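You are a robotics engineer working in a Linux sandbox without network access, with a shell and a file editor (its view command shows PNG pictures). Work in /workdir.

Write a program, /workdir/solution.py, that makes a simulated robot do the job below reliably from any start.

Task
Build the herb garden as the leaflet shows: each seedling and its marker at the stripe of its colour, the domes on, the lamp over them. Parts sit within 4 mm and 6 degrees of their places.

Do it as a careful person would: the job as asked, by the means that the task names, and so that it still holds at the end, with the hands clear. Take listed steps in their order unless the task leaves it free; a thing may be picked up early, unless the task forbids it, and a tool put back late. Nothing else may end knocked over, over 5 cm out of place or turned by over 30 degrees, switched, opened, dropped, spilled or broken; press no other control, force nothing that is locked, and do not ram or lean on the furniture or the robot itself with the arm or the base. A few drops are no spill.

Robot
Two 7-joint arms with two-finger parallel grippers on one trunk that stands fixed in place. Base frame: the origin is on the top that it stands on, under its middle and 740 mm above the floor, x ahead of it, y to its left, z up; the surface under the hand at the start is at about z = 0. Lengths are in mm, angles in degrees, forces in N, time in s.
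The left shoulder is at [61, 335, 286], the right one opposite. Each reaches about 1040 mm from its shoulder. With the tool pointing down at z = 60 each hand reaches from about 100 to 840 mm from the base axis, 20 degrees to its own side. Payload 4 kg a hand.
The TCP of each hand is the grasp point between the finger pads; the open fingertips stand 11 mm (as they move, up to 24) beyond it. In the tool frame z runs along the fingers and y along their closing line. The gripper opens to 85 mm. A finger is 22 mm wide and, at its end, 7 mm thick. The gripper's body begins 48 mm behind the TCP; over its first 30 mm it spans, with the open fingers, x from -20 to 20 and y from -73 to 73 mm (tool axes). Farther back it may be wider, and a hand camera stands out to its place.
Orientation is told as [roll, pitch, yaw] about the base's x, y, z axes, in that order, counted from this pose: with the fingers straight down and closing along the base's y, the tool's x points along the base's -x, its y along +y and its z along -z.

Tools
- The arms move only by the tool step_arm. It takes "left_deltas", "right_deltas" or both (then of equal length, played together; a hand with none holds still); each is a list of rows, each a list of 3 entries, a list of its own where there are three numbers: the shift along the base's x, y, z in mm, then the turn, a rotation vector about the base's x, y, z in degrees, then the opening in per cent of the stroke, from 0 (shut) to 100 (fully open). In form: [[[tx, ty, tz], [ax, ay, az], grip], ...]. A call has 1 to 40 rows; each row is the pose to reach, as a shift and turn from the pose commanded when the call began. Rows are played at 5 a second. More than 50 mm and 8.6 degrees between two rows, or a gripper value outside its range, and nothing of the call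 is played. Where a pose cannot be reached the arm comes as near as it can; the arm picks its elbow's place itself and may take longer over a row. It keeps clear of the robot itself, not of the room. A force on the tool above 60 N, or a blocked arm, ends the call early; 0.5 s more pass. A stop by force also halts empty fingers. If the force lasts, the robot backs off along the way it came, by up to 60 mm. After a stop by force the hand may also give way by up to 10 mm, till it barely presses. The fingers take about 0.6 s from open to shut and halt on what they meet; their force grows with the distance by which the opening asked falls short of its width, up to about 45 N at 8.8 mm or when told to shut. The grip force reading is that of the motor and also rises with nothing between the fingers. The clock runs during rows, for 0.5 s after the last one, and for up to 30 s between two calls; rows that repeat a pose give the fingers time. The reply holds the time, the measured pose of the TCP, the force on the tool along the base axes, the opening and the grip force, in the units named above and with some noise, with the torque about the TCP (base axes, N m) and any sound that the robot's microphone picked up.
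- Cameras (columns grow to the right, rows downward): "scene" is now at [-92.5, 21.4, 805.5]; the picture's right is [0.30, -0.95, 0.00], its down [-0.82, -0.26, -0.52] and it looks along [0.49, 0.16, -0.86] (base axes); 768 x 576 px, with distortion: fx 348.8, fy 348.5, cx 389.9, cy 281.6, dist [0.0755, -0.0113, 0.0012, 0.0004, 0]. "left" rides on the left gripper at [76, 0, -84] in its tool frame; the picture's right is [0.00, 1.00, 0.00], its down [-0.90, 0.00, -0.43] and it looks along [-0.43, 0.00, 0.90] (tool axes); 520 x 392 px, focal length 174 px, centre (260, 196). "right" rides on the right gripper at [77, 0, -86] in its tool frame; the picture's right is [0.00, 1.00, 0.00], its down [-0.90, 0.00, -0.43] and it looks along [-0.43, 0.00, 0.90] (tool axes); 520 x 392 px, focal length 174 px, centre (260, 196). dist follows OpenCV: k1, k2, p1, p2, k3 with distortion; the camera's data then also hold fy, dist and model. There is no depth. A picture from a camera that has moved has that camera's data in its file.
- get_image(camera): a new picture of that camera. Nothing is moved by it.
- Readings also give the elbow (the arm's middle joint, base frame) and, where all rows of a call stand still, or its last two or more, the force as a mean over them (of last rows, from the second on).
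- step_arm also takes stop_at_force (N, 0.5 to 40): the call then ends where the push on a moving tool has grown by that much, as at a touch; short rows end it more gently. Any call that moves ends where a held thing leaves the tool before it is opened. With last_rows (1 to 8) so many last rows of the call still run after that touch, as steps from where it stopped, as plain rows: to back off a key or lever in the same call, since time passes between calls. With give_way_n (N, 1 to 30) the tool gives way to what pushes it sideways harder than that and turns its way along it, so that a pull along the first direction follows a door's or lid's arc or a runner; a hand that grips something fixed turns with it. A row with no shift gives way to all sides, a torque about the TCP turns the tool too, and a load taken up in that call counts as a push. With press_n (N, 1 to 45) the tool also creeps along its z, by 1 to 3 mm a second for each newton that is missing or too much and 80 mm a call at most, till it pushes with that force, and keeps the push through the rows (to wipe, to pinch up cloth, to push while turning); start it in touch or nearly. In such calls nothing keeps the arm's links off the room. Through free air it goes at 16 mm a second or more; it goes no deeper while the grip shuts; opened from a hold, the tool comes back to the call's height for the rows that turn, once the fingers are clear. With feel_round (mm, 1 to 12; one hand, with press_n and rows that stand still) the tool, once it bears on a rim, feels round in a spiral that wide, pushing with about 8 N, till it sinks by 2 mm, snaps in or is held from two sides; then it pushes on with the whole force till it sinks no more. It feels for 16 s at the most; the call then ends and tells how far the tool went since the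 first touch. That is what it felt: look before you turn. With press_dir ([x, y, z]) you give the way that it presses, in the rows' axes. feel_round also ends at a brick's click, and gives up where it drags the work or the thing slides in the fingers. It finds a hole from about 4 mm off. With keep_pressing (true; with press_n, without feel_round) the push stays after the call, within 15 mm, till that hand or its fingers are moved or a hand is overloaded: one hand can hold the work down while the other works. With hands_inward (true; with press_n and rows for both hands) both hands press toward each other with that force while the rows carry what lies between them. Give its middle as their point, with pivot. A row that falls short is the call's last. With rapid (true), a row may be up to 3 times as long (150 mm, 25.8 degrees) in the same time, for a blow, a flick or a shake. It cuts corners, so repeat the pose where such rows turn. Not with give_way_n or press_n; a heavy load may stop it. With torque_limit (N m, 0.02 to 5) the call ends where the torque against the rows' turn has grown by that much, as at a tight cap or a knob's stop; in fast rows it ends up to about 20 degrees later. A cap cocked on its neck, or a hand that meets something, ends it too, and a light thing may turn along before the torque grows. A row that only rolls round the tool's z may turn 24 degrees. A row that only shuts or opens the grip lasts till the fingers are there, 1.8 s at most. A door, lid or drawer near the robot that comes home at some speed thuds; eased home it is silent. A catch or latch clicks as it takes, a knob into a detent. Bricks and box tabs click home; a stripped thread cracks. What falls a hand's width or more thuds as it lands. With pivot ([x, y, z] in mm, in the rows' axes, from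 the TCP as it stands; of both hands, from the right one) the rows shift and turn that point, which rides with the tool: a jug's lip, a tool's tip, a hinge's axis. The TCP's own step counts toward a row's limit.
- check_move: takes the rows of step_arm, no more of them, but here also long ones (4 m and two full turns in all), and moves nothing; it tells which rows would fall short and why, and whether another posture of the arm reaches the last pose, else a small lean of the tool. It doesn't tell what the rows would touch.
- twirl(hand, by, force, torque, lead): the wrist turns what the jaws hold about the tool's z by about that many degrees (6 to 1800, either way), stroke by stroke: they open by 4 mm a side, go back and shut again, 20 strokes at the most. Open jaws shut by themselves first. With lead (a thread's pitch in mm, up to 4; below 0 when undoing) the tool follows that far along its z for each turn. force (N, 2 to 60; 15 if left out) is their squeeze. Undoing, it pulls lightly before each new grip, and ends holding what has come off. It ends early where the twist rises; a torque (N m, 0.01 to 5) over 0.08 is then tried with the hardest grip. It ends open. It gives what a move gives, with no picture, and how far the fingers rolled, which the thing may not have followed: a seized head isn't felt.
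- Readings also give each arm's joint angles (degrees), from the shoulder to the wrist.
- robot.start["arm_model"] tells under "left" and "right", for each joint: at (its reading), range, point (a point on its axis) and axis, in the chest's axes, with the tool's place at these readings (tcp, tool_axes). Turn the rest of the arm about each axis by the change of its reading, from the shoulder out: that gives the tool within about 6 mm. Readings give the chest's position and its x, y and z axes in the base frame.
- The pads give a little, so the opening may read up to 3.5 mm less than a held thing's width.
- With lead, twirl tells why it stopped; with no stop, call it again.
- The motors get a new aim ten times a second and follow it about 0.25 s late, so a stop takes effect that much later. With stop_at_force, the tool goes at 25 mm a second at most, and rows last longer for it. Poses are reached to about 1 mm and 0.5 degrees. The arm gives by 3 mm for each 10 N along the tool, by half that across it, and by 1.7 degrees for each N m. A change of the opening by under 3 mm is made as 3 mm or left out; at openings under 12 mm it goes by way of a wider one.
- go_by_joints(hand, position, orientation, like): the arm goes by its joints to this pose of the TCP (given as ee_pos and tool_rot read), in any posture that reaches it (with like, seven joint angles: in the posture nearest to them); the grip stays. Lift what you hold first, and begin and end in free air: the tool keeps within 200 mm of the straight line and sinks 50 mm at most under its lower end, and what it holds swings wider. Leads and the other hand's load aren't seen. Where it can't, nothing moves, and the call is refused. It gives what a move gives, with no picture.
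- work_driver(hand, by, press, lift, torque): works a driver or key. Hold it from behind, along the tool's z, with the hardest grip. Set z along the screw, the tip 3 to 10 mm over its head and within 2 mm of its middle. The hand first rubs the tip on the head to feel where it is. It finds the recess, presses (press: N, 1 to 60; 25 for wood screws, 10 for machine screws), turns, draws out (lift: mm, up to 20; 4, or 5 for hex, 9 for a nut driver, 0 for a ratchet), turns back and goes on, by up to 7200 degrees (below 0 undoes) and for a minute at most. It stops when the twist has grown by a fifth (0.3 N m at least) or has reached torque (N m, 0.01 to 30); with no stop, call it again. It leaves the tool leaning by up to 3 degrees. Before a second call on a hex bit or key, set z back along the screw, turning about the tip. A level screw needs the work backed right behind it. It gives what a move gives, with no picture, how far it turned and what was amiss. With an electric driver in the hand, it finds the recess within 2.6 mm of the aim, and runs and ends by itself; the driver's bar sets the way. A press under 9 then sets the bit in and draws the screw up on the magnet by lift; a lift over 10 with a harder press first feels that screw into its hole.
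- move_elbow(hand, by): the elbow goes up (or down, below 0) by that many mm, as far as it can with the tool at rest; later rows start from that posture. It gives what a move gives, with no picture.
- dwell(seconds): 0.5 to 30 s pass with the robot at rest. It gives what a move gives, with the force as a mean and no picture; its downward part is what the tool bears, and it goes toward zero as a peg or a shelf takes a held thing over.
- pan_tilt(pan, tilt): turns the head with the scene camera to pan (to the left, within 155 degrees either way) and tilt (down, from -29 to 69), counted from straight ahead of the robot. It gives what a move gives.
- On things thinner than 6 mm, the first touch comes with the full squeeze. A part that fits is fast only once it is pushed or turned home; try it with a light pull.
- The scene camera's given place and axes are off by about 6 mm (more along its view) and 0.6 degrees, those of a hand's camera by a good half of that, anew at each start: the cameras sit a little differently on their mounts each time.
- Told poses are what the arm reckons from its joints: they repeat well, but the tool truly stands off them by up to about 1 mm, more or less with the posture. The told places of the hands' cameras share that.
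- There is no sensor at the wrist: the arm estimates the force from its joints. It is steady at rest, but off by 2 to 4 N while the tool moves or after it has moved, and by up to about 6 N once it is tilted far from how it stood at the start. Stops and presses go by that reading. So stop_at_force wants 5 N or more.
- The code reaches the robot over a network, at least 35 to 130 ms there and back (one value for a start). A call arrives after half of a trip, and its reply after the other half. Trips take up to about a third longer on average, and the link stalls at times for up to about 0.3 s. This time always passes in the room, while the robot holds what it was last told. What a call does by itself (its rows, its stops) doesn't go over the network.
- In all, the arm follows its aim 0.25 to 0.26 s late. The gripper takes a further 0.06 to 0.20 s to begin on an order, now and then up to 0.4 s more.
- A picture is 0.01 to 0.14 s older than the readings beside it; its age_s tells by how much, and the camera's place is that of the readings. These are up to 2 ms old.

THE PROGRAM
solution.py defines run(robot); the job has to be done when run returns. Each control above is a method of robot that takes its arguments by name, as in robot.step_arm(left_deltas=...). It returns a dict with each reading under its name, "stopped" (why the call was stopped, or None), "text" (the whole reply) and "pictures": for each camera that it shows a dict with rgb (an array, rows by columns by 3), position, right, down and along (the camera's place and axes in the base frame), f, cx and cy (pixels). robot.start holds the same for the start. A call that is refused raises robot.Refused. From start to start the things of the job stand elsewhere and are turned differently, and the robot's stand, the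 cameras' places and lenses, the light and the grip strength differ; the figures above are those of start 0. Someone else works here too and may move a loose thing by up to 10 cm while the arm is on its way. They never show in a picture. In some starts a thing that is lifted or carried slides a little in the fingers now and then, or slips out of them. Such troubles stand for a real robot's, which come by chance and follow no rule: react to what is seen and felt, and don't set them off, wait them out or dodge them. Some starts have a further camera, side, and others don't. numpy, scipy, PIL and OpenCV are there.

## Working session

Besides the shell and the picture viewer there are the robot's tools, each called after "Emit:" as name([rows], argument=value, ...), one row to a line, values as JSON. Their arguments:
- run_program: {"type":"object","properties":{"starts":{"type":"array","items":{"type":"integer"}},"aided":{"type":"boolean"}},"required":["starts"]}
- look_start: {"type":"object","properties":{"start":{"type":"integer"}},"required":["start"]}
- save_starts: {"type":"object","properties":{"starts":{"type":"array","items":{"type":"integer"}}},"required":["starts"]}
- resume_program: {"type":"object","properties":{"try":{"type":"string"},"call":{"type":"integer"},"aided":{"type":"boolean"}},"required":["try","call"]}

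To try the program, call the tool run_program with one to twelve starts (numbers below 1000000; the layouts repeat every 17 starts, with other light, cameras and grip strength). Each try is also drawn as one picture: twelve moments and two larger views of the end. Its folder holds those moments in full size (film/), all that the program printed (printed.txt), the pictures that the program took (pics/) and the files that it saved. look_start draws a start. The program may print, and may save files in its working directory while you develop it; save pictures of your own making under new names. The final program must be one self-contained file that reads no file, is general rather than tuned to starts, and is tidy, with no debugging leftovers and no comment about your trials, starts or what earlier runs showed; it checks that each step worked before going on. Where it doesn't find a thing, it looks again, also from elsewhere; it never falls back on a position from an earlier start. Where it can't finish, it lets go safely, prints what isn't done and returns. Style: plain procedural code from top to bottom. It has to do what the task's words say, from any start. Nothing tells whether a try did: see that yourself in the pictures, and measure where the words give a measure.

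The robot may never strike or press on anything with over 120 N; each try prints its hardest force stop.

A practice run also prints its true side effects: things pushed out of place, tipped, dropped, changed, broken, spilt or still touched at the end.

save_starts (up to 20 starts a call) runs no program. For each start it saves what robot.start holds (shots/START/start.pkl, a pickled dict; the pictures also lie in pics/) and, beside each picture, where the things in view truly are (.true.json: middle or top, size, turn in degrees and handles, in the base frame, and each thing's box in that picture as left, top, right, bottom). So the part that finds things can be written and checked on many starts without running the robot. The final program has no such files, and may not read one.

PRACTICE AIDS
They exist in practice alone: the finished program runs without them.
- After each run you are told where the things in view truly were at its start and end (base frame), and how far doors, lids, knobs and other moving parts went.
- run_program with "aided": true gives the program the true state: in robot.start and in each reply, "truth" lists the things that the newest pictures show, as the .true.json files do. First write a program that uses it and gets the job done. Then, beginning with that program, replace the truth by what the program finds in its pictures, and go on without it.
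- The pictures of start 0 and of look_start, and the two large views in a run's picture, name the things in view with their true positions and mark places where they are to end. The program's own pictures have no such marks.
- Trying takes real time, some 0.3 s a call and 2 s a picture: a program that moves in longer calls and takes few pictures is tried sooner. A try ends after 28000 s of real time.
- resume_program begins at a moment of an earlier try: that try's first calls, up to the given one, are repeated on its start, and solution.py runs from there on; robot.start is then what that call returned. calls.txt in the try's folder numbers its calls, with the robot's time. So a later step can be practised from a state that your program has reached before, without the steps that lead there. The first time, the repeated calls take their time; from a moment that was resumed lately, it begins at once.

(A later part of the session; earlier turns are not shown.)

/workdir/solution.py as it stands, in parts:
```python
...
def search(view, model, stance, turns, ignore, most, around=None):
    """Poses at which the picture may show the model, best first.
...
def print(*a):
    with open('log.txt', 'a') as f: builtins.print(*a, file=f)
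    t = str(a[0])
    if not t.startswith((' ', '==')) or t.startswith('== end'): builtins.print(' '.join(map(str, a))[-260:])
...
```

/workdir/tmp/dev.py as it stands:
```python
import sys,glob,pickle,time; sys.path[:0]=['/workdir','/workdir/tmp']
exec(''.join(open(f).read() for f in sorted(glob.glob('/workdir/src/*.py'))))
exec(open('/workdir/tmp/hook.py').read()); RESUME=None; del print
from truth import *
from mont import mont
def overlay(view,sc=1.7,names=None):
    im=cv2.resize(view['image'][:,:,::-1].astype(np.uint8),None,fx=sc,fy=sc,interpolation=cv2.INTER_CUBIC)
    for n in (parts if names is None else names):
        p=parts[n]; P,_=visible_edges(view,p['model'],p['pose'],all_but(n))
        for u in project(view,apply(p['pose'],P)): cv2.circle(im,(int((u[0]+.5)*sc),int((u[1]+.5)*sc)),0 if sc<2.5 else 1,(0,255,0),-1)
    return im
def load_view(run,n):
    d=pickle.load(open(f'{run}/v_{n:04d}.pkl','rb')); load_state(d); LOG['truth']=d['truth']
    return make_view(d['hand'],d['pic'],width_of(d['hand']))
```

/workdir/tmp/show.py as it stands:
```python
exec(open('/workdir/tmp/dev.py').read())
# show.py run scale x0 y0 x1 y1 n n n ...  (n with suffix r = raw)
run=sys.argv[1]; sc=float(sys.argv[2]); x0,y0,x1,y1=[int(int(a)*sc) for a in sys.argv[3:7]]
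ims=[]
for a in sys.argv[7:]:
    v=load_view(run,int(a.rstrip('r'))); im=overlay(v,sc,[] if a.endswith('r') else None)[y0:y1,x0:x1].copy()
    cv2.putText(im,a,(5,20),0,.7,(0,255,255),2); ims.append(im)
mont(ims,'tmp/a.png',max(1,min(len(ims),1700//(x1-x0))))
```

```bash
cd /workdir; awk '/== dome 2/,/== dome 3/' runs/032_start218/log.txt | cut -c1-200 | head -48
```

```text
== dome 2 call 333 t 532 wall 1024
    grasp dome 2 c0 right [-7, 399, 41, 68, 0, 0] at [0, 0, 42] w57+16 0.2s
  #334 step r t535 n6 [437.5, -249.0, 153.9] [-0.1, 0.1, -99.1] F[1.0, 0.6, 0.9] w72.5 f0.1 q[17, 22, 6, 111, -3, 47, 72] 
  #335 step r t536 n5 [456.9, -376.6, 124.9] [0.0, -0.2, -119.2] F[1.6, 1.0, 0.7] w72.5 f0.0 q[2, 26, 12, 111, -7, 44, 75] 
  #336 picture right
    rec dome 2 sp0.8 m1.00 s1.00 n62 d[-1.1, 0.0, -0.1, -0.0, -0.0, 0.0]
    rec dome 2 sp0.8 m1.00 s1.00 n62 d[-0.0, -0.0, -0.2, -0.0, -0.0, 0.0]
  #337 step r t537 n1 [455.9, -376.0, 125.4] [0.1, -0.2, -119.1] F[1.7, -0.1, 1.8] w72.5 f0.0 q[2, 26, 12, 111, -7, 43, 75] 
  #338 step r t541 n16 [455.6, -376.3, 45.2] [0.0, -0.2, -119.1] F[0.7, -0.1, 0.8] w72.5 f0.0 q[0, 36, 10, 115, -11, 30, 78] 
  #339 picture right
    rec dome 2 sp0.8 m1.00 s1.00 n77 d[-0.0, -0.2, -0.3, -0.0, -0.0, 0.0]
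  #340 step r t542 n2 [455.6, -376.7, 41.5] [0.0, -0.2, -119.1] F[0.2, 0.3, 1.3] w72.5 f0.0 q[0, 36, 10, 116, -11, 29, 78] 
  #341 step r t544 n2 [455.6, -376.5, 41.5] [0.0, -0.2, -119.1] F[0.1, 0.3, 1.6] w53.8 f11.2 q[0, 36, 10, 116, -11, 29, 78] 
  #342 step r t546 n6 [455.5, -376.9, 101.5] [0.2, -0.1, -119.1] F[0.6, 0.1, -1.7] w53.8 f11.5 q[1, 28, 11, 113, -8, 39, 76] 
  #343 step r t548 n7 [426.2, -281.7, 180.3] [0.5, -0.1, -105.7] F[1.7, -0.4, 0.2] w53.8 f11.6 q[12, 17, 6, 112, -2, 50, 69] 
  #344 step r t550 n7 [291.5, -132.8, 180.1] [0.2, 0.0, -74.2] F[2.2, -0.3, 0.4] w53.8 f10.9 q[35, 10, -6, 122, 2, 48, 64] 
  #345 picture right
    held dome 2 [1.0, 1.0, 1.0] d[-0.0, -0.2, 0.2, 0.0, -0.1, -0.0]
    rec deck sp0.8 m0.93 s0.93 n169 d[-0.5, 0.8, 0.5, 0.0, 0.0, -0.1]
  #346 step r t551 n1 [291.8, -132.5, 170.3] [0.0, 0.1, -74.4] F[1.8, 0.4, 0.1] w53.8 f11.7 q[35, 11, -6, 123, 2, 46, 64] 
  #347 step r t552 n4 [291.9, -132.0, 154.2] [0.0, 0.1, -74.4] F[1.5, 0.7, 1.7] w53.8 f11.0 q[35, 13, -6, 125, 2, 42, 63] 
  #348 picture right
    held dome 2 [1.0, 1.0, 1.0] d[0.1, -0.3, 0.1, 0.1, -0.0, -0.0]
    rec deck sp0.8 m0.90 s0.90 n164 d[0.1, -0.1, 0.4, 0.0, 0.0, 0.0]
  #349 step r t553 n2 [291.5, -131.9, 150.5] [-0.1, -0.3, -74.4] F[1.1, -0.9, 0.1] w53.8 f11.5 q[36, 14, -6, 125, 2, 42, 62] 
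  #350 step r t557 n21 [292.2, -131.4, 113.1] [-0.1, -0.3, -74.4] F[0.5, 0.4, 1.9] w53.8 f11.9 q[36, 19, -6, 128, 4, 34, 61] stopped in row 18 (right hand): the force on the tool changed by as much as
   depth 0 [ 0.6  0.4  9.8 -0.2  0.1 -0. ] True
  #351 step r t560 n11 [292.0, -131.7, 155.4] [-0.1, -0.3, -74.4] F[0.7, -0.4, 0.2] w53.8 f11.3 q[35, 13, -7, 124, 3, 43, 62] 
  #352 picture right
    held dome 2 [1.0, 1.0, 1.0] d[-0.0, -0.3, 0.1, -0.0, -0.0, 0.0]
    rec deck sp0.8 m0.93 s0.93 n166 d[-0.0, 0.4, 0.8, 0.1, 0.0, -0.0]
  #353 step r t561 n2 [290.9, -131.4, 150.6] [0.1, 0.1, -74.4] F[0.0, 0.4, -0.4] w53.8 f10.9 q[35, 13, -7, 125, 2, 41, 63] 
  #354 step r t565 n20 [291.5, -131.4, 113.0] [0.1, 0.1, -74.4] F[0.6, -0.6, 0.9] w53.8 f11.6 q[35, 18, -6, 128, 4, 33, 61] stopped in row 17 (right hand): the force on the tool changed by as much as 
   depth 0 [ 0.   0.2  9.3  0.2 -0.  -0. ] True
  #355 step r t568 n11 [291.0, -131.8, 154.9] [0.1, 0.2, -74.4] F[0.8, 0.4, -1.3] w53.8 f11.2 q[34, 13, -8, 125, 2, 42, 62] 
  #356 picture right
    held dome 2 [1.0, 1.0, 1.0] d[-0.2, -0.2, 0.2, -0.0, -0.1, 0.0]
    rec deck sp0.8 m0.90 s0.90 n165 d[0.1, -0.5, 0.6, 0.0, 0.0, 0.0]
    rec deck sp3.0 m0.89 s0.89 n165 d[0.1, -0.5, 0.8, 0.0, 0.0, 0.0]
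  #357 step r t569 n2 [290.8, -132.5, 150.3] [-0.1, -0.3, -74.4] F[2.0, -0.5, 0.2] w53.8 f11.4 q[34, 14, -7, 125, 3, 42, 62] 
  #358 step r t573 n20 [291.5, -132.1, 112.9] [0.2, -0.3, -74.5] F[1.7, -0.4, 0.9] w53.8 f11.7 q[35, 19, -7, 128, 5, 33, 60] stopped in row 18 (right hand): the force on the tool changed by as much as
   depth 0 [ 0.3  0.   9.3 -0.2 -0.3 -0.1] True
  #359 step r t576 n11 [290.8, -132.5, 155.1] [0.2, -0.3, -74.5] F[1.0, -0.9, -1.8] w53.8 f11.3 q[34, 13, -8, 125, 3, 42, 62] 
  #360 picture right
    held dome 2 [1.0, 1.0, 1.0] d[-0.3, -0.1, 0.1, -0.0, -0.2, 0.0]
    rec deck sp0.8 m0.90 s0.90 n165 d[0.0, -0.1, 0.6, 0.0, 0.0, 0.0]
    rec deck sp3.0 m0.89 s0.89 n165 d[0.1, -0.1, 0.7, 0.0, 0.0, 0.0]
  #361 step r t577 n2 [291.8, -131.6, 150.6] [-0.3, -0.1, -74.0] F[1.0, 0.2, 0.9] w53.8 f12.2 q[33, 14, -8, 125, 3, 42, 62] 
```

```bash
cd /workdir; python3 tmp/show.py runs/032_start218 4 170 120 350 300 339 339r 348 348r; cp tmp/a.png tmp/a1.png; python3 tmp/show.py runs/032_start225 4 170 120 350 300 344 344r 353 353r 433 433r; cp tmp/a.png tmp/a2.png
```

```text
(no output)
```

View /workdir/tmp/a1.png

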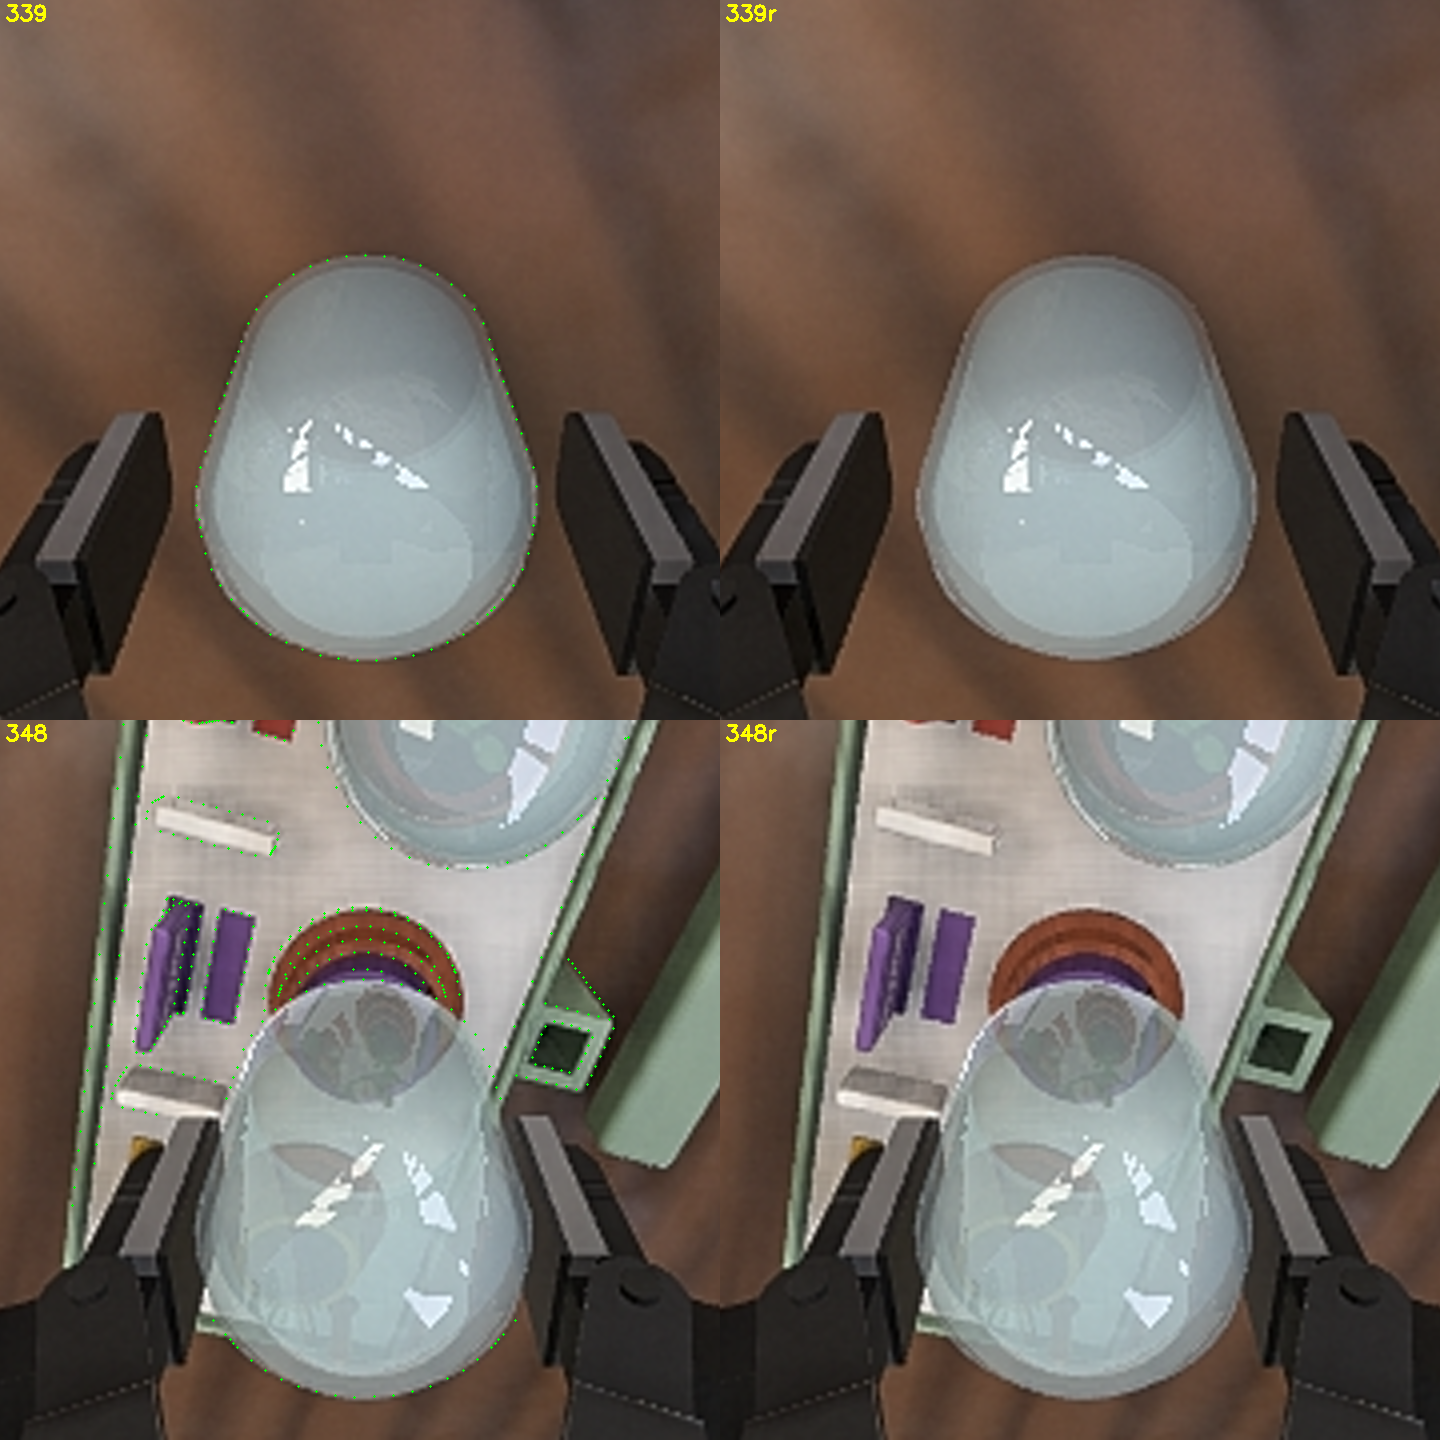

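```bash
cd /workdir; grep -n "^SQUEEZE" src_bak*/f_job.py; grep -n "def set_grip" -A22 src/d_motion.py;  grep -n "def holds" -A8 src/d_motion.py; cat > tmp/t60.py <<'E'
import re,glob,sys,collections
for pref in sys.argv[1:]:
    st=collections.defaultdict(lambda:[0,0])
    for f in sorted(glob.glob(f'/workdir/runs/{pref}_start*/log.txt')):
        cur=None; last=None
        for l in open(f):
            if l.startswith('== '): cur=l.split(' call')[0][3:]
            m=re.search(r' w(\S+) f(\S+) ',l)
            if m and l.startswith('  #'): last=(float(m[1]),float(m[2]),l)
            if l.startswith('   depth') and cur and cur.startswith('dome'):
                z=float(l.split('[')[1].split(']')[0].split()[2]); 
                tz=eval(re.search(r'(\[.*?\])',last[2])[1])[2]
                if tz<70: continue
                st[last[0]][z>4]+=1
                if z>4: st[(f.split('/')[-2][9:],cur,last[0],round(last[1]/3)*3)][1]+=1
    print(pref,{k:v for k,v in sorted((k,v) for k,v in st.items() if not isinstance(k,tuple))},{k:v[1] for k,v in st.items() if isinstance(k,tuple)})
E
python3 tmp/t60.py 021 022 029 030 031 032; for r in 021 022 029 030 031; do grep -h "^SQUEEZE" runs/${r}_*/solution.py | sort | uniq -c; done
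```

```text
src_bak1/f_job.py:123:SQUEEZE = {"dome": 3.}           # a dome in the full grip turns oval and no longer fits its pot
src_bak2/f_job.py:156:SQUEEZE = {"dome": 3.5, "pot": 7.}          # thin cups would turn oval in the full grip
src_bak3/f_job.py:167:SQUEEZE = {"dome": 3.5, "pot": 7.}          # thin cups would turn oval in the full grip
src_bak4/f_job.py:261:SQUEEZE = {"dome": 3.5, "pot": 7.}          # thin cups would turn oval in the full grip
src_bak5/f_job.py:265:SQUEEZE = {"dome": 3.5, "pot": 7.}          # thin cups would turn oval in the full grip
src_bak6/f_job.py:266:SQUEEZE = {"dome": 3.5, "pot": 7.}          # thin cups would turn oval in the full grip
src_bak7/f_job.py:265:SQUEEZE = {"dome": 5., "pot": 7.}           # thin cups would turn oval in the full grip
161:def set_grip(hand, width):
162-    state["grip"][hand] = float(np.clip(100 * width / STROKE, 0., 100.))
163-    follow(hand, [state["aim"][hand]] * 2)
164-
165-
166-def routes(hand, start, goal, width=STROKE, cargo=(), obstacles=parts, other=None):
167-    """Free ways between two poses, each roomier than the last: up, round the shoulder and down."""
168-    given = margins(hand, [start, goal], width, cargo, obstacles, other).min(0) - 3
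169-    a, b, most = to_polar(hand, start), to_polar(hand, goal), 0.
170-    for height, radii in itertools.product(np.arange(max(a[2], b[2]), 520., 35.), RADII):
171-        reach = np.sqrt(715 ** 2 - (height + 24) ** 2)
172-        vias = [np.r_[p[0], min(np.clip(p[1], *radii), reach), height, p[3:]] for p in (a, b)]
173-        poses = []
174-        for p, q in zip([a] + vias, vias + [b]):
175-            if norm(q - p) > 0.5:
176-                poses += spaced(lambda u: from_polar(hand, p + u * (q - p)), 36. if len(cargo) else 44., 7.5)
177-                poses.append(poses[-1])
178-        poses = poses[:-1] or [goal]
179-        if strain(hand, np.array(poses)).max() < 100 + strain(hand, start):
180-            spare = margins(hand, poses, width, cargo, obstacles, other).min(0)
181-            tightest = spare[spare < given].min(initial=20.)
182-            if tightest > most + 2:
183-                most = tightest
113:def holds(hand):
114-    return state["reply"][hand + "_gripper_force"] > 1.3 and width_of(hand) > 1.5
115-
116-
117-def mark_lost(name):
118-    parts[name].update(on=None, lost=True)
119-
120-
121-def follow(hand, poses, **options):
021 {53.5: [1, 0], 54.1: [1, 0], 54.3: [2, 1], 54.4: [2, 0], 54.5: [1, 0], 54.7: [3, 0], 54.8: [2, 0], 54.9: [3, 0], 55.1: [5, 1], 55.2: [4, 0], 55.5: [2, 0], 55.6: [1, 0], 55.7: [3, 0]} {('47', 'dome 2', 55.1, 6): 1, ('57', 'dome 3', 54.3, 6): 1}
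022 {51.6: [0, 12], 54.0: [3, 0], 54.5: [1, 0], 54.7: [7, 0], 54.8: [2, 0], 55.0: [2, 0], 55.1: [1, 0], 55.2: [4, 0], 55.6: [1, 0], 55.7: [1, 0], 55.8: [2, 0], 56.1: [1, 0]} {('65', 'dome 2', 51.6, 18): 12}
029 {} {}
030 {54.0: [3, 0], 54.3: [4, 0], 54.4: [1, 0], 54.5: [2, 0], 54.7: [3, 0], 54.8: [1, 0], 54.9: [1, 0], 55.1: [3, 0], 55.2: [4, 1], 55.3: [8, 0], 55.5: [1, 0], 55.7: [2, 0]} {('207', 'dome 2', 55.2, 6): 1}
031 {53.2: [1, 0], 53.5: [2, 0], 53.9: [2, 1], 54.0: [6, 4], 54.1: [1, 0], 54.2: [1, 4], 54.3: [1, 1], 54.4: [1, 4], 54.5: [2, 1], 54.7: [9, 5], 54.8: [2, 0], 54.9: [3, 0], 55.2: [1, 1], 56.3: [1, 0]} {('211', 'dome 1', 54.3, 9): 1, ('212', 'dome 2', 54.5, 12): 1, ('213', 'dome 1', 54.7, 9): 1, ('214', 'dome 2', 55.2, 9): 1, ('221', 'dome 3', 54.2, 12): 2, ('223', 'dome 1', 54.4, 9): 1, ('223', 'dome 1', 54.7, 9): 4, ('223', 'dome 3', 54.4, 9): 3, ('226', 'dome 1', 54.2, 12): 2, ('226', 'dome 3', 53.9, 12): 1, ('232', 'dome 1', 54.0, 12): 1, ('232', 'dome 2', 54.0, 12): 2, ('232', 'dome 3', 54.0, 12): 1}
032 {53.0: [2, 1], 53.2: [1, 0], 53.4: [1, 1], 53.5: [1, 0], 53.6: [1, 1], 53.7: [1, 0], 53.8: [2, 23], 54.0: [4, 3], 54.1: [2, 0], 54.2: [2, 5], 54.3: [5, 1], 54.4: [2, 0], 54.5: [3, 0], 54.7: [3, 4], 54.8: [4, 2], 54.9: [0, 1], 55.0: [1, 1], 56.2: [1, 0]} {('218', 'dome 2', 53.8, 12): 11, ('218', 'dome 2', 53.8, 9): 1, ('218', 'dome 3', 53.0, 6): 1, ('218', 'dome 3', 53.4, 9): 1, ('220', 'dome 2', 54.0, 12): 1, ('220', 'dome 3', 53.6, 9): 1, ('225', 'dome 2', 53.8, 12): 11, ('225', 'dome 2', 54.2, 12): 1, ('227', 'dome 2', 54.8, 9): 2, ('229', 'dome 1', 54.7, 9): 1, ('229', 'dome 3', 54.7, 9): 2, ('230', 'dome 1', 54.7, 9): 1, ('231', 'dome 1', 54.2, 9): 4, ('231', 'dome 1', 55.0, 9): 1, ('238', 'dome 2', 54.0, 9): 2, ('241', 'dome 2', 54.9, 12): 1, ('241',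 'dome 2', 54.3, 9): 1}
     12 SQUEEZE = {"dome": 3.5, "pot": 7.}          # thin cups would turn oval in the full grip
     12 SQUEEZE = {"dome": 3.5, "pot": 7.}          # thin cups would turn oval in the full grip
      1 SQUEEZE = {"dome": 3.5, "pot": 7.}          # thin cups would turn oval in the full grip
     12 SQUEEZE = {"dome": 3.5, "pot": 7.}          # thin cups would turn oval in the full grip
     12 SQUEEZE = {"dome": 5., "pot": 7.}           # thin cups would turn oval in the full grip
```

```bash
cd /workdir; grep -H "^dome" runs/02[12]_*/log.txt runs/03[012]_*/log.txt | sed 's/.log.txt//'; cat > tmp/t61.py <<'E'
import re,glob,sys,collections
for pref in sys.argv[1:]:
    out=[]
    for f in sorted(glob.glob(f'/workdir/runs/{pref}_start*/log.txt')):
        cur=None; prev=0; o=[]
        L=open(f).read().split('\n')
        for i,l in enumerate(L):
            if l.startswith('== '): cur=l.split(' call')[0][3:]
            m=re.search(r' w(\S+) f(\S+) ',l)
            if m and l.startswith('  #'):
                w,g=float(m[1]),float(m[2])
                if cur and cur.startswith('dome') and prev>60 and 45<w<58: o.append(f'{w}/{g}')
                prev=w
        out.append(f.split('/')[-2][9:]+': '+' '.join(o))
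    print(pref,' | '.join(out))
E
python3 tmp/t61.py 021 022 030 031 032
```

```text
runs/021_start52:dome 2: it is no longer where it was
runs/022_start51:dome 1: it has slipped out of the fingers
runs/022_start59:dome 1: it is no longer where it was
runs/022_start63:dome 2: it is no longer where it was
runs/022_start63:dome 2: no hand can take it to its place
runs/022_start63:dome 2: no hand can take it to its place
runs/022_start63:dome 2: no hand can take it to its place
runs/022_start63:dome 2: no hand can take it to its place
runs/022_start63:dome 2: no hand can take it to its place
runs/022_start65:dome 2: it does not go into its place
runs/030_start202:dome 1: the fingers did not get hold of it
runs/030_start204:dome 1: it has slipped out of the fingers
runs/030_start204:dome 1: no hand can take it to its place
runs/030_start204:dome 1: the fingers did not get hold of it
runs/030_start204:dome 1: the fingers did not get hold of it
runs/030_start204:dome 1: the fingers did not get hold of it
runs/030_start204:dome 1: the fingers did not get hold of it
runs/030_start204:dome 1: the fingers did not get hold of it
runs/030_start204:dome 1: the fingers did not get hold of it
runs/030_start204:dome 1: the fingers did not get hold of it
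runs/030_start204:dome 1: the fingers did not get hold of it
runs/030_start206:dome 3: it has slipped out of the fingers
runs/030_start206:dome 3: no hand can take it to its place
runs/031_start232:dome 3: no free way for the left hand
runs/031_start232:dome 3: no free way for the left hand
runs/031_start232:dome 3: no free way for the left hand
runs/031_start232:dome 3: no free way for the left hand
runs/031_start232:dome 3: no free way for the left hand
runs/031_start232:dome 3: no free way for the left hand
runs/031_start232:dome 3: no free way for the left hand
runs/031_start232:dome 3: no free way for the left hand
runs/031_start232:dome 3: no free way for the left hand
runs/031_start232:dome 3: no free way for the left hand
runs/032_start218:dome 2: it does not go into its place
runs/032_start218:dome 3: it has slipped out of the fingers
runs/032_start220:dome 1: it is no longer where it was
runs/032_start222:dome 3: it has slipped out of the fingers
runs/032_start225:dome 2: it has slipped out of the fingers
runs/032_start225:dome 2: it does not go into its place
021 46: 55.1/4.0 55.1/4.6 54.4/2.3 | 47: 55.1/6.0 55.1/7.2 54.8/8.1 | 48: 54.8/6.1 54.0/7.5 54.8/6.0 | 49: 54.9/3.9 54.3/3.1 54.9/3.8 | 50:  | 51:  | 52: 55.2/4.0 54.7/4.2 55.7/4.9 | 53: 55.1/4.0 54.7/4.5 54.4/2.1 | 54: 55.7/4.0 55.7/4.7 54.1/2.0 | 55: 54.4/5.1 55.3/6.4 54.4/2.4 | 56: 54.9/6.9 55.6/4.3 55.2/5.3 | 57: 54.9/5.0 54.9/6.8 54.3/6.0
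022 47: 55.1/5.9 54.4/5.0 54.8/6.5 | 50:  | 51: 55.2/3.9 55.2/3.8 55.2/5.7 55.2/5.6 | 53: 54.7/3.7 55.8/4.0 55.1/4.6 | 58: 54.7/6.4 54.7/4.2 55.2/5.4 | 59: 55.0/4.9 54.7/4.2 55.0/4.9 | 60: 55.2/6.2 54.0/0.7 55.2/5.3 | 61: 55.1/5.9 54.7/4.2 55.1/4.7 | 62:  | 63: 54.0/3.3 | 65: 54.8/5.4 51.6/19.3 55.2/6.4 54.5/3.0 | 66: 
030 200: 55.3/6.2 55.3/6.1 55.3/5.0 | 201: 54.5/2.3 54.8/5.8 55.2/6.1 | 202: 55.3/0.1 55.3/4.9 55.3/6.8 55.3/7.0 | 203: 55.5/4.8 54.7/2.7 55.1/3.1 | 204: 54.4/1.9 53.1/0.0 53.1/0.1 53.1/0.1 53.1/0.0 53.1/0.1 52.7/0.1 52.7/0.1 52.7/0.1 | 205: 55.3/6.9 54.7/8.0 55.3/7.5 | 206: 54.3/2.3 54.9/7.3 54.3/2.5 54.9/5.7 | 207: 54.7/2.9 55.2/6.0 54.5/5.3 | 208: 54.0/2.4 54.3/4.2 54.0/3.6 | 209: 54.7/5.8 54.7/1.8 55.2/5.8 | 210: 54.7/6.3 54.7/3.3 55.1/5.3 | 215: 55.2/3.6 55.7/4.8 54.8/3.1
031 211: 54.3/7.9 53.9/5.2 54.8/7.7 | 212: 54.5/10.4 54.5/10.4 54.0/6.2 | 213: 54.7/9.2 54.7/9.3 54.4/6.1 | 214: 54.9/7.3 54.9/8.3 54.9/7.8 | 216: 54.4/10.3 54.4/9.9 54.4/10.0 | 217: 54.7/8.6 54.5/7.3 54.7/8.4 | 221: 53.5/7.1 53.5/7.2 54.2/10.3 | 223: 54.4/8.8 54.4/8.4 54.4/8.6 | 224:  | 226: 53.9/12.0 53.2/8.6 53.9/11.9 | 228: 54.5/5.5 54.0/4.3 54.7/7.2 | 232: 54.0/13.7 54.0/10.7 54.0/10.8 54.0/11.0 53.5/10.2 54.7/0.0 53.3/7.1 53.3/6.3 53.3/10.5 53.3/6.8 54.5/8.5 53.3/8.4 53.3/6.7
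032 218: 53.8/12.2 53.8/11.2 54.2/11.1 53.8/10.9 53.4/8.1 | 219: 54.1/5.2 54.4/6.3 54.4/5.9 | 220: 54.0/12.3 54.0/12.2 53.6/10.6 | 222: 54.8/5.7 54.5/5.2 54.8/6.7 54.5/6.8 | 225: 53.8/9.8 53.8/12.5 53.8/12.4 54.2/10.2 53.4/8.0 | 227: 53.2/6.0 54.8/9.4 54.3/8.4 | 229: 54.7/8.2 54.0/8.7 54.7/8.7 | 230: 54.4/8.0 54.4/7.8 54.7/8.8 | 231: 54.2/10.3 53.4/4.5 55.0/7.9 | 238: 53.5/9.4 54.0/10.2 54.3/10.1 | 241: 54.3/10.3 54.3/10.0 54.3/9.6 | 249: 54.8/9.0 54.5/8.9 54.5/9.7
```

```bash
cd /workdir; awk '/== lamp/,/== end/' runs/032_start225/log.txt | cut -c1-210 | head -50
```

```text
== lamp call 485 t 810 wall 1546
    grasp lamp c3 left [-45, 584, 27, -33, 0, 0] at [32, 0, 27] w32+16 0.5s
  #486 step l t814 n9 [471.3, -85.6, 161.1] [-0.2, 0.0, 101.7] F[-0.3, 1.4, -1.1] w48.4 f0.1 q[46, 44, 2, 68, -1, 68, 34] 
  #487 picture left
    rec lamp sp0.8 m0.82 s0.82 n153 d[0.2, -0.1, -0.1, -0.0, 0.0, 0.0]
    rec lamp sp3.0 m0.82 s0.82 n153 d[0.2, -0.1, -0.3, -0.0, -0.0, 0.0]
    rec lamp sp0.8 m0.82 s0.82 n153 d[0.0, -0.0, -0.1, -0.0, 0.0, -0.0]
    rec lamp sp3.0 m0.82 s0.82 n153 d[0.0, 0.0, -0.3, -0.0, -0.0, -0.0]
  #488 step l t815 n1 [471.3, -85.5, 160.9] [-0.1, -0.1, 101.7] F[-0.3, 1.5, -1.2] w48.4 f0.1 q[46, 44, 2, 68, -1, 68, 34] 
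  #489 step l t821 n26 [472.3, -85.5, 46.0] [-0.4, 0.3, 102.3] F[0.5, 1.7, 1.1] w48.4 f0.3 q[46, 52, 2, 75, -2, 53, 34] stopped in row 26 (left hand): the force on the tool changed by as much as was asked; the 
  #490 step l t822 n6 [471.9, -85.4, 105.7] [0.1, 0.2, 101.9] F[0.2, 1.4, -2.5] w48.4 f0.1 q[46, 48, 2, 72, -2, 60, 34] 
lamp: the fingers met something on the way down
  #491 step l t824 n6 [471.9, -85.5, 165.9] [0.1, 0.1, 101.8] F[0.0, 1.7, -1.0] w48.4 f0.1 q[46, 44, 2, 67, -1, 69, 34] 
  #492 step l t826 n4 [468.1, -78.5, 227.4] [0.2, -0.1, 100.0] F[1.5, 0.0, -0.9] w85.0 f0.0 q[45, 40, 1, 62, -1, 77, 36] 
  #493 picture left
  #494 step l t829 n8 [461.3, -88.5, 244.0] [0.0, -0.1, 57.2] F[0.8, 1.7, -1.7] w85.0 f0.0 q[43, 40, -8, 60, 5, 80, 74] 
  #495 step l t831 n8 [450.8, -102.9, 243.7] [0.1, -0.1, 0.1] F[0.9, 1.3, -0.7] w85.0 f0.0 q[38, 42, -21, 59, 14, 81, 123] 
  #496 picture left
    grasp lamp c4 right [24, 467, 28, -97, 0, 0] at [32, 0, 27] w32+16 0.5s
  #497 step l t837 n9 [521.0, 97.9, 340.1] [-0.1, -0.1, 37.6] F[0.2, 0.7, -0.1] w85.0 f0.0 q[20, 29, -13, 62, 7, 89, 111] 
  #498 step l t840 n9 [447.6, 406.7, 339.4] [0.3, 0.1, 105.1] F[0.1, 1.4, -1.2] w85.0 f0.0 q[-8, 12, 4, 87, -1, 81, 87] 
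  #499 step l t842 n8 [264.9, 535.2, 340.1] [0.2, 0.2, 165.1] F[1.2, 1.5, -2.4] w85.0 f0.0 q[-24, -3, 20, 104, 1, 80, 59] 
  #500 step r t845 n11 [478.2, -299.7, 339.1] [0.2, 0.1, 128.8] F[-0.4, 0.3, 0.8] w48.0 f0.0 q[12, 15, 10, 83, -2, 82, -53] 
  #501 step r t848 n10 [486.1, -139.0, 160.3] [0.0, 0.0, 106.8] F[0.9, 0.9, 1.1] w48.0 f0.1 q[30, 30, 8, 95, -5, 55, -93] 
  #502 picture right
    rec lamp sp0.8 m0.85 s0.85 n152 d[0.2, 0.2, 0.0, -0.0, -0.0, 0.1]
    rec lamp sp3.0 m0.85 s0.85 n152 d[0.2, 0.2, -0.0, -0.0, -0.0, 0.1]
    rec lamp sp0.8 m0.85 s0.85 n152 d[0.0, 0.0, 0.0, -0.0, -0.0, 0.0]
    rec lamp sp3.0 m0.85 s0.85 n152 d[0.0, 0.0, -0.0, -0.0, -0.0, -0.0]
  #503 step r t850 n1 [486.1, -139.1, 160.2] [0.0, 0.0, 106.8] F[0.8, 0.9, 1.0] w48.0 f0.0 q[30, 30, 8, 95, -5, 55, -93] 
  #504 step r t855 n26 [486.8, -138.9, 31.3] [0.1, 0.0, 106.8] F[-0.1, 2.8, 1.3] w48.0 f0.0 q[28, 42, 7, 102, -8, 36, -90] 
  #505 picture right
    rec lamp sp0.8 m0.85 s0.85 n32 d[0.7, 0.1, 0.0, -0.0, -0.0, 0.1]
    rec lamp sp3.0 m0.74 s0.74 n51 d[0.7, 0.0, -0.1, -0.0, 0.0, 0.3]
  #506 step r t856 n2 [486.9, -138.8, 27.7] [0.1, 0.0, 106.8] F[0.2, 0.1, 1.5] w48.0 f0.1 q[28, 43, 7, 102, -8, 36, -90] 
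  #507 step r t858 n2 [487.1, -139.0, 27.8] [0.0, 0.1, 106.8] F[0.4, -0.4, 2.3] w32.0 f36.4 q[28, 43, 7, 102, -8, 36, -90] 
  #508 step r t859 n6 [487.2, -139.0, 87.6] [0.0, 0.1, 106.9] F[-1.3, 0.5, -0.4] w32.0 f36.3 q[30, 36, 8, 100, -7, 44, -91] 
  #509 step r t861 n6 [487.2, -139.0, 263.0] [0.0, 0.1, 106.8] F[-1.1, 1.1, -0.8] w32.0 f36.0 q[31, 24, 10, 85, -4, 72, -93] 
  #510 step r t863 n6 [328.7, -55.5, 263.0] [-0.1, 0.2, 90.2] F[-0.1, -0.5, -1.5] w32.0 f37.0 q[52, 13, 8, 100, -2, 67, -133] 
  #511 picture right
    held lamp [0.93, 0.83, 0.79] d[-0.3, 0.0, 0.3, -0.0, 0.6, -0.1]
    rec deck sp0.8 m0.90 s0.90 n74 d[0.0, 1.6, 0.1, -0.0, 0.0, 0.1]
    rec post sp0.8 m0.67 s0.67 n28 d[-0.2, 0.3, 0.0, -0.3, 0.2, -0.0]
    aside from [329. -56. 263.]
  #512 step r t865 n6 [218.4, -54.9, 277.9] [-0.1, 0.1, 90.2] F[0.8, 1.8, -1.1] w32.0 f36.3 q[62, 4, 2, 109, 0, 68, -150] 
  #513 picture right
    held lamp [0.92, 0.83, 0.96] d[-0.2, 0.0, 0.3, -0.0, 0.7, -0.1]
    rec deck sp0.8 m1.00 s1.00 n131 d[-0.0, -0.2, 0.0, 0.0, -0.0, -0.0]
    rec post sp0.8 m0.75 s0.75 n49 d[-0.1, -0.3, -0.1, 0.5, -0.4, 0.2]
  #514 step r t867 n6 [328.4, -55.5, 263.1] [-0.1, 0.2, 90.2] F[0.6, 1.0, 0.9] w32.0 f36.9 q[52, 13, 8, 100, -2, 67, -134] 
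```

```bash
cd /workdir; cat src/d_motion.py
```

```text
# ---------------------------------------------------------------- where the parts are

def relocate(name, T):
    """Give a part a new pose; whatever sits on it goes along."""
    change = T @ inverse(parts[name]["pose"])
    for other, part in parts.items():
        if part["on"] == name:
            relocate(other, change @ part["pose"])
    parts[name]["pose"] = T


def root(name):
    """The lowest part of the stack that a part belongs to."""
    return root(parts[name]["on"]) if parts[name]["on"] in parts else name


def load(hand):
    return next((name for name, part in parts.items() if part["on"] == hand), None)


def held(hand):
    """The pose of a hand's load in its tool frame."""
    return inverse(state["tool"][hand]) @ parts[load(hand)]["pose"]


# ---------------------------------------------------------------- room round the arms

def partner(hand):
    return HANDS[1 - HANDS.index(hand)]


def room(points, names):
    """How far each point is from the table, the walls, the clutter and those of these parts that rest."""
    distance = np.minimum(points[:, 2], clutter_distance(points))
    x, y, z = np.ascontiguousarray(points.T)
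    for part in (parts[name] for name in names if parts[name]["on"] not in HANDS):
        corners = apply(part["pose"], corners_of(part["model"]))
        low, high = corners.min(0) - 45, corners.max(0) + 45
        close = np.flatnonzero((x > low[0]) & (x < high[0]) & (y > low[1]) & (y < high[1]) & (z < high[2]))
        local = apply(inverse(part["pose"]), points[close])
        for piece in solids(part["model"]) if len(close) else ():
            gaps = (piece["planes"][:, :3] @ local.T + piece["planes"][:, 3:]).max(0)
            distance[close] = np.minimum(distance[close], gaps)
    return np.minimum(distance, -off_table(points, walls=True))


def arm_points(hand, T):
    """Points along the upper arm, the forearm and the hand, ending at the camera."""
    joints = [SHOULDER[hand], *posture(hand, T)[1:], T[..., :3, 3] - 30 * T[..., :3, 2]]
    links = [a + share * (b - a) for a, b in zip(joints, joints[1:]) for share in (0.25, 0.5, 0.75, 1.)]
    return np.stack(links + [T[..., :3, :] @ [60., 0., -110., 1.]], -2)


@functools.cache
def hand_points(width):
    """Points on the hand in the tool frame, and the room that each of them needs."""
    pads, links = finger_spans(width)
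    groups = [(skin(pads, 8), 0.), (skin(links, 14), 3.), (skin(HAND_BODY, 20), 9.)]
    return np.vstack([np.c_[points, np.full(len(points), need)] for points, need in groups])


def margins(hand, poses, width, cargo=(), obstacles=parts, other=None):
    """For each tool pose, the room to spare at many points of the hand, its cargo and the arm.

    other: the pose of the other tool, if that is not at rest.
    """
    other = state["rest"][partner(hand)] if other is None else other
    points = np.vstack([hand_points(width), np.pad(np.reshape(cargo, (-1, 3)), ((0, 0), (0, 1)))])
    spare = room(np.vstack([apply(T, points[:, :3]) for T in poses]), obstacles).reshape(len(poses), -1) - points[:, 3]
    arms, shoulder = arm_points(hand, np.array(poses))[:, 3:].reshape(-1, 3), SHOULDER[partner(hand)]
    rival = np.vstack([arm_points(partner(hand), other), shoulder, shoulder - [0., 0., 100.]])
    around = np.minimum(clutter_distance(arms), -off_table(arms, walls=True)).reshape(len(poses), -1)[:, :7] - 65
    apart = np.minimum(norm(arms[:, None] - rival).min(1) - 140, norm(arms[:, :2]) - 85).reshape(len(poses), -1)
    return np.hstack([spare, around, apart])


def choose_rest(hand):
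    """Give an arm the free resting pose that lies farthest out on its own side."""
    for azimuth in range(50, -1, -5):
        state["rest"][hand] = from_polar(hand, [SIDE[hand] * azimuth, 290., 340., SIDE[hand] * -60., 0., 0.])
        if margins(hand, [state["rest"][hand]], STROKE).min() > 10:
            return


def cargo_points(name):
    """Points on the edges of a part, in its own frame."""
    return np.vstack([piece["corners"] if piece["edges"] is None else piece["edges"][:, :3]
                      for piece in parts[name]["model"]])


# ---------------------------------------------------------------- moving

RADII = ((0, 999), (300, 400), (480, 999), (0, 240))    # bounds on the wrist's radius round the shoulder


def take_readings(reply):
    """Note where the tools are. The aim, from which rows count, is drawn toward the measured pose."""
    state["reply"] = reply
    for hand in HANDS:
        T = pose(*reply[hand + "_ee_pos"], *reply[hand + "_tool_rot"][::-1]) @ TOLD_DOWN
        if load(hand):
            relocate(load(hand), T @ held(hand))
        error = difference(state["aim"].get(hand, T), T)
        state["tool"][hand], state["aim"][hand] = T, displaced(T, -0.7 * error * (norm(error) < 2.))


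def width_of(hand):
    return state["reply"][hand + "_grip_width"]


def holds(hand):
    return state["reply"][hand + "_gripper_force"] > 1.3 and width_of(hand) > 1.5


def mark_lost(name):
    parts[name].update(on=None, lost=True)


def follow(hand, poses, **options):
    """Lead the tool through these poses; returns why it was stopped, if it was."""
    while poses:
        steps = [difference(state["aim"][hand], T).tolist() for T in poses[:40]]
        rows, done = [[step[:3], step[3:], state["grip"][hand]] for step in steps], len(steps)
        state["aim"][hand] = poses[done - 1]
        take_readings(state["robot"].step_arm(**{hand + "_deltas": rows}, **options))
        stopped = state["reply"]["stopped"]
        if load(hand) and not holds(hand):
            mark_lost(load(hand))
            raise RuntimeError("it has slipped out of the fingers")
        if stopped and "left the tool" not in stopped:
            return stopped
        if stopped:     # the fingers still hold what they should
            done = 1 + np.argmin([norm(difference(state["tool"][hand], T)) for T in poses[:done]])
        poses = poses[done:]
    return None


def spaced(path, step, turn):
    """Poses along a path from 0 to 1, at most step and turn apart."""
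    fine = [path(u) for u in np.linspace(0., 1., 9)]
    gaps = np.array([difference(A, B) for A, B in zip(fine, fine[1:])])
    count = int(8 * max(norm(gaps[:, :3]).max() / step, norm(gaps[:, 3:]).max() / turn)) + 1
    return [path(k / count) for k in range(1, count + 1)]


def line(A, B, step):
    return spaced(lambda u: displaced(A, u * difference(A, B)), step, min(step, 7.))


def slide(hand, goal, step=30., **options):
    return follow(hand, line(state["aim"][hand], goal, step), **options)


def creep(hand, goal, step=5., force=10.):
    """Go straight to a pose slowly, stopping at a touch."""
    return slide(hand, goal, step, stop_at_force=force)


def set_grip(hand, width):
    state["grip"][hand] = float(np.clip(100 * width / STROKE, 0., 100.))
    follow(hand, [state["aim"][hand]] * 2)


def routes(hand, start, goal, width=STROKE, cargo=(), obstacles=parts, other=None):
    """Free ways between two poses, each roomier than the last: up, round the shoulder and down."""
    given = margins(hand, [start, goal], width, cargo, obstacles, other).min(0) - 3
    a, b, most = to_polar(hand, start), to_polar(hand, goal), 0.
    for height, radii in itertools.product(np.arange(max(a[2], b[2]), 520., 35.), RADII):
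        reach = np.sqrt(715 ** 2 - (height + 24) ** 2)
        vias = [np.r_[p[0], min(np.clip(p[1], *radii), reach), height, p[3:]] for p in (a, b)]
        poses = []
        for p, q in zip([a] + vias, vias + [b]):
            if norm(q - p) > 0.5:
                poses += spaced(lambda u: from_polar(hand, p + u * (q - p)), 36. if len(cargo) else 44., 7.5)
                poses.append(poses[-1])
        poses = poses[:-1] or [goal]
        if strain(hand, np.array(poses)).max() < 100 + strain(hand, start):
            spare = margins(hand, poses, width, cargo, obstacles, other).min(0)
            tightest = spare[spare < given].min(initial=20.)
            if tightest > most + 2:
                most = tightest
                yield poses
            if most >= 18:
                return


def cargo_of(hand):
    """Points on a hand's load in its tool frame."""
    return apply(held(hand), cargo_points(load(hand))) if load(hand) else ()


def way_to(hand, goal):
    """The best route of a hand as it now stands, with its load; None if there is none."""
    width = width_of(hand) if load(hand) else state["grip"][hand] * STROKE / 100
    other = state["tool"][partner(hand)]
    return [None, *routes(hand, state["tool"][hand], goal, width, cargo_of(hand), parts, other)][-1]


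def go_by_joints(hand, goal):
    orientation = Rotation.from_matrix((goal @ TOLD_DOWN)[:3, :3]).as_euler("xyz", degrees=True)
    take_readings(state["robot"].go_by_joints(hand=hand, position=goal[:3, 3].tolist(),
                                              orientation=orientation.tolist(), like=posture(hand, goal)[0].tolist()))


def elbow_astray(hand, inward, outward):
    """Whether the elbow has wandered from the top of its circle by more than this."""
    drift = np.array(state["reply"][hand + "_elbow"]) - posture(hand, state["tool"][hand])[1]
    return norm(drift) > inward or drift[1] * SIDE[hand] > outward


def retrace(hand, poses):
    """Go back along a route from its pose that lies nearest to the tool."""
    reached = np.argmin([norm(difference(state["tool"][hand], T)) for T in poses])
    follow(hand, line(state["aim"][hand], poses[reached], 20.) + poses[:reached][::-1])


def go(hand, goal):
    """Follow a free route in short stretches, so that the elbow cannot swing out toward a wall unnoticed."""
    wound_up = rests(hand) and abs(state["reply"][hand + "_joint angles"][2]) > 55
    if (wound_up or elbow_astray(hand, 100., 45.)) and not load(hand) and rests(partner(hand)):
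        high = raised(state["tool"][hand], max(0., 280. - state["tool"][hand][2, 3]))
        if strain(hand, high) < 100 and margins(hand, [high], STROKE).min() > 40:
            slide(hand, high, 44.)
            go_by_joints(hand, high)
    poses = way_to(hand, goal)
    if poses is None and goal is not state["rest"][hand]:
        retire(hand)
        poses = way_to(hand, goal)
    if poses is None:
        raise RuntimeError(f"no free way for the {hand} hand")
    start = state["aim"][hand]
    for stretch in np.array_split(poses, 1 + len(poses) // 11):
        stopped = follow(hand, list(stretch))
        if stopped or norm(difference(state["tool"][hand], stretch[-1])[:3]) > 10:
            retrace(hand, [start] + poses)
            raise RuntimeError(f"the {hand} hand did not arrive: {stopped or 'it is held up'}")
        if elbow_astray(hand, 170., 70.):
            take_readings(state["robot"].move_elbow(hand=hand, by=150.))


def rests(hand):
    return norm(difference(state["tool"][hand], state["rest"][hand])) < 15


def retire(hand):
    if not rests(hand):
        go(hand, state["rest"][hand])


def travel(hand, goal):
    """Take a hand through free air to a pose, once the other one is at rest."""
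    retire(partner(hand))
    go(hand, goal)


def snapshot(hand):
    """Take a picture. Where the tool is told to be from its camera is averaged over all pictures."""
    picture = state["robot"].get_image(camera=hand)["pictures"][hand]
    state["offsets"][hand].append(inverse(told_camera(picture)) @ state["tool"][hand])
    last = state["offsets"][hand][-1]
    state["tool_in_camera"][hand] = displaced(last, np.median([difference(last, T) for T in state["offsets"][hand]], 0))
    view = make_view(hand, picture, width_of(hand))
    carve(view)
    return view
```

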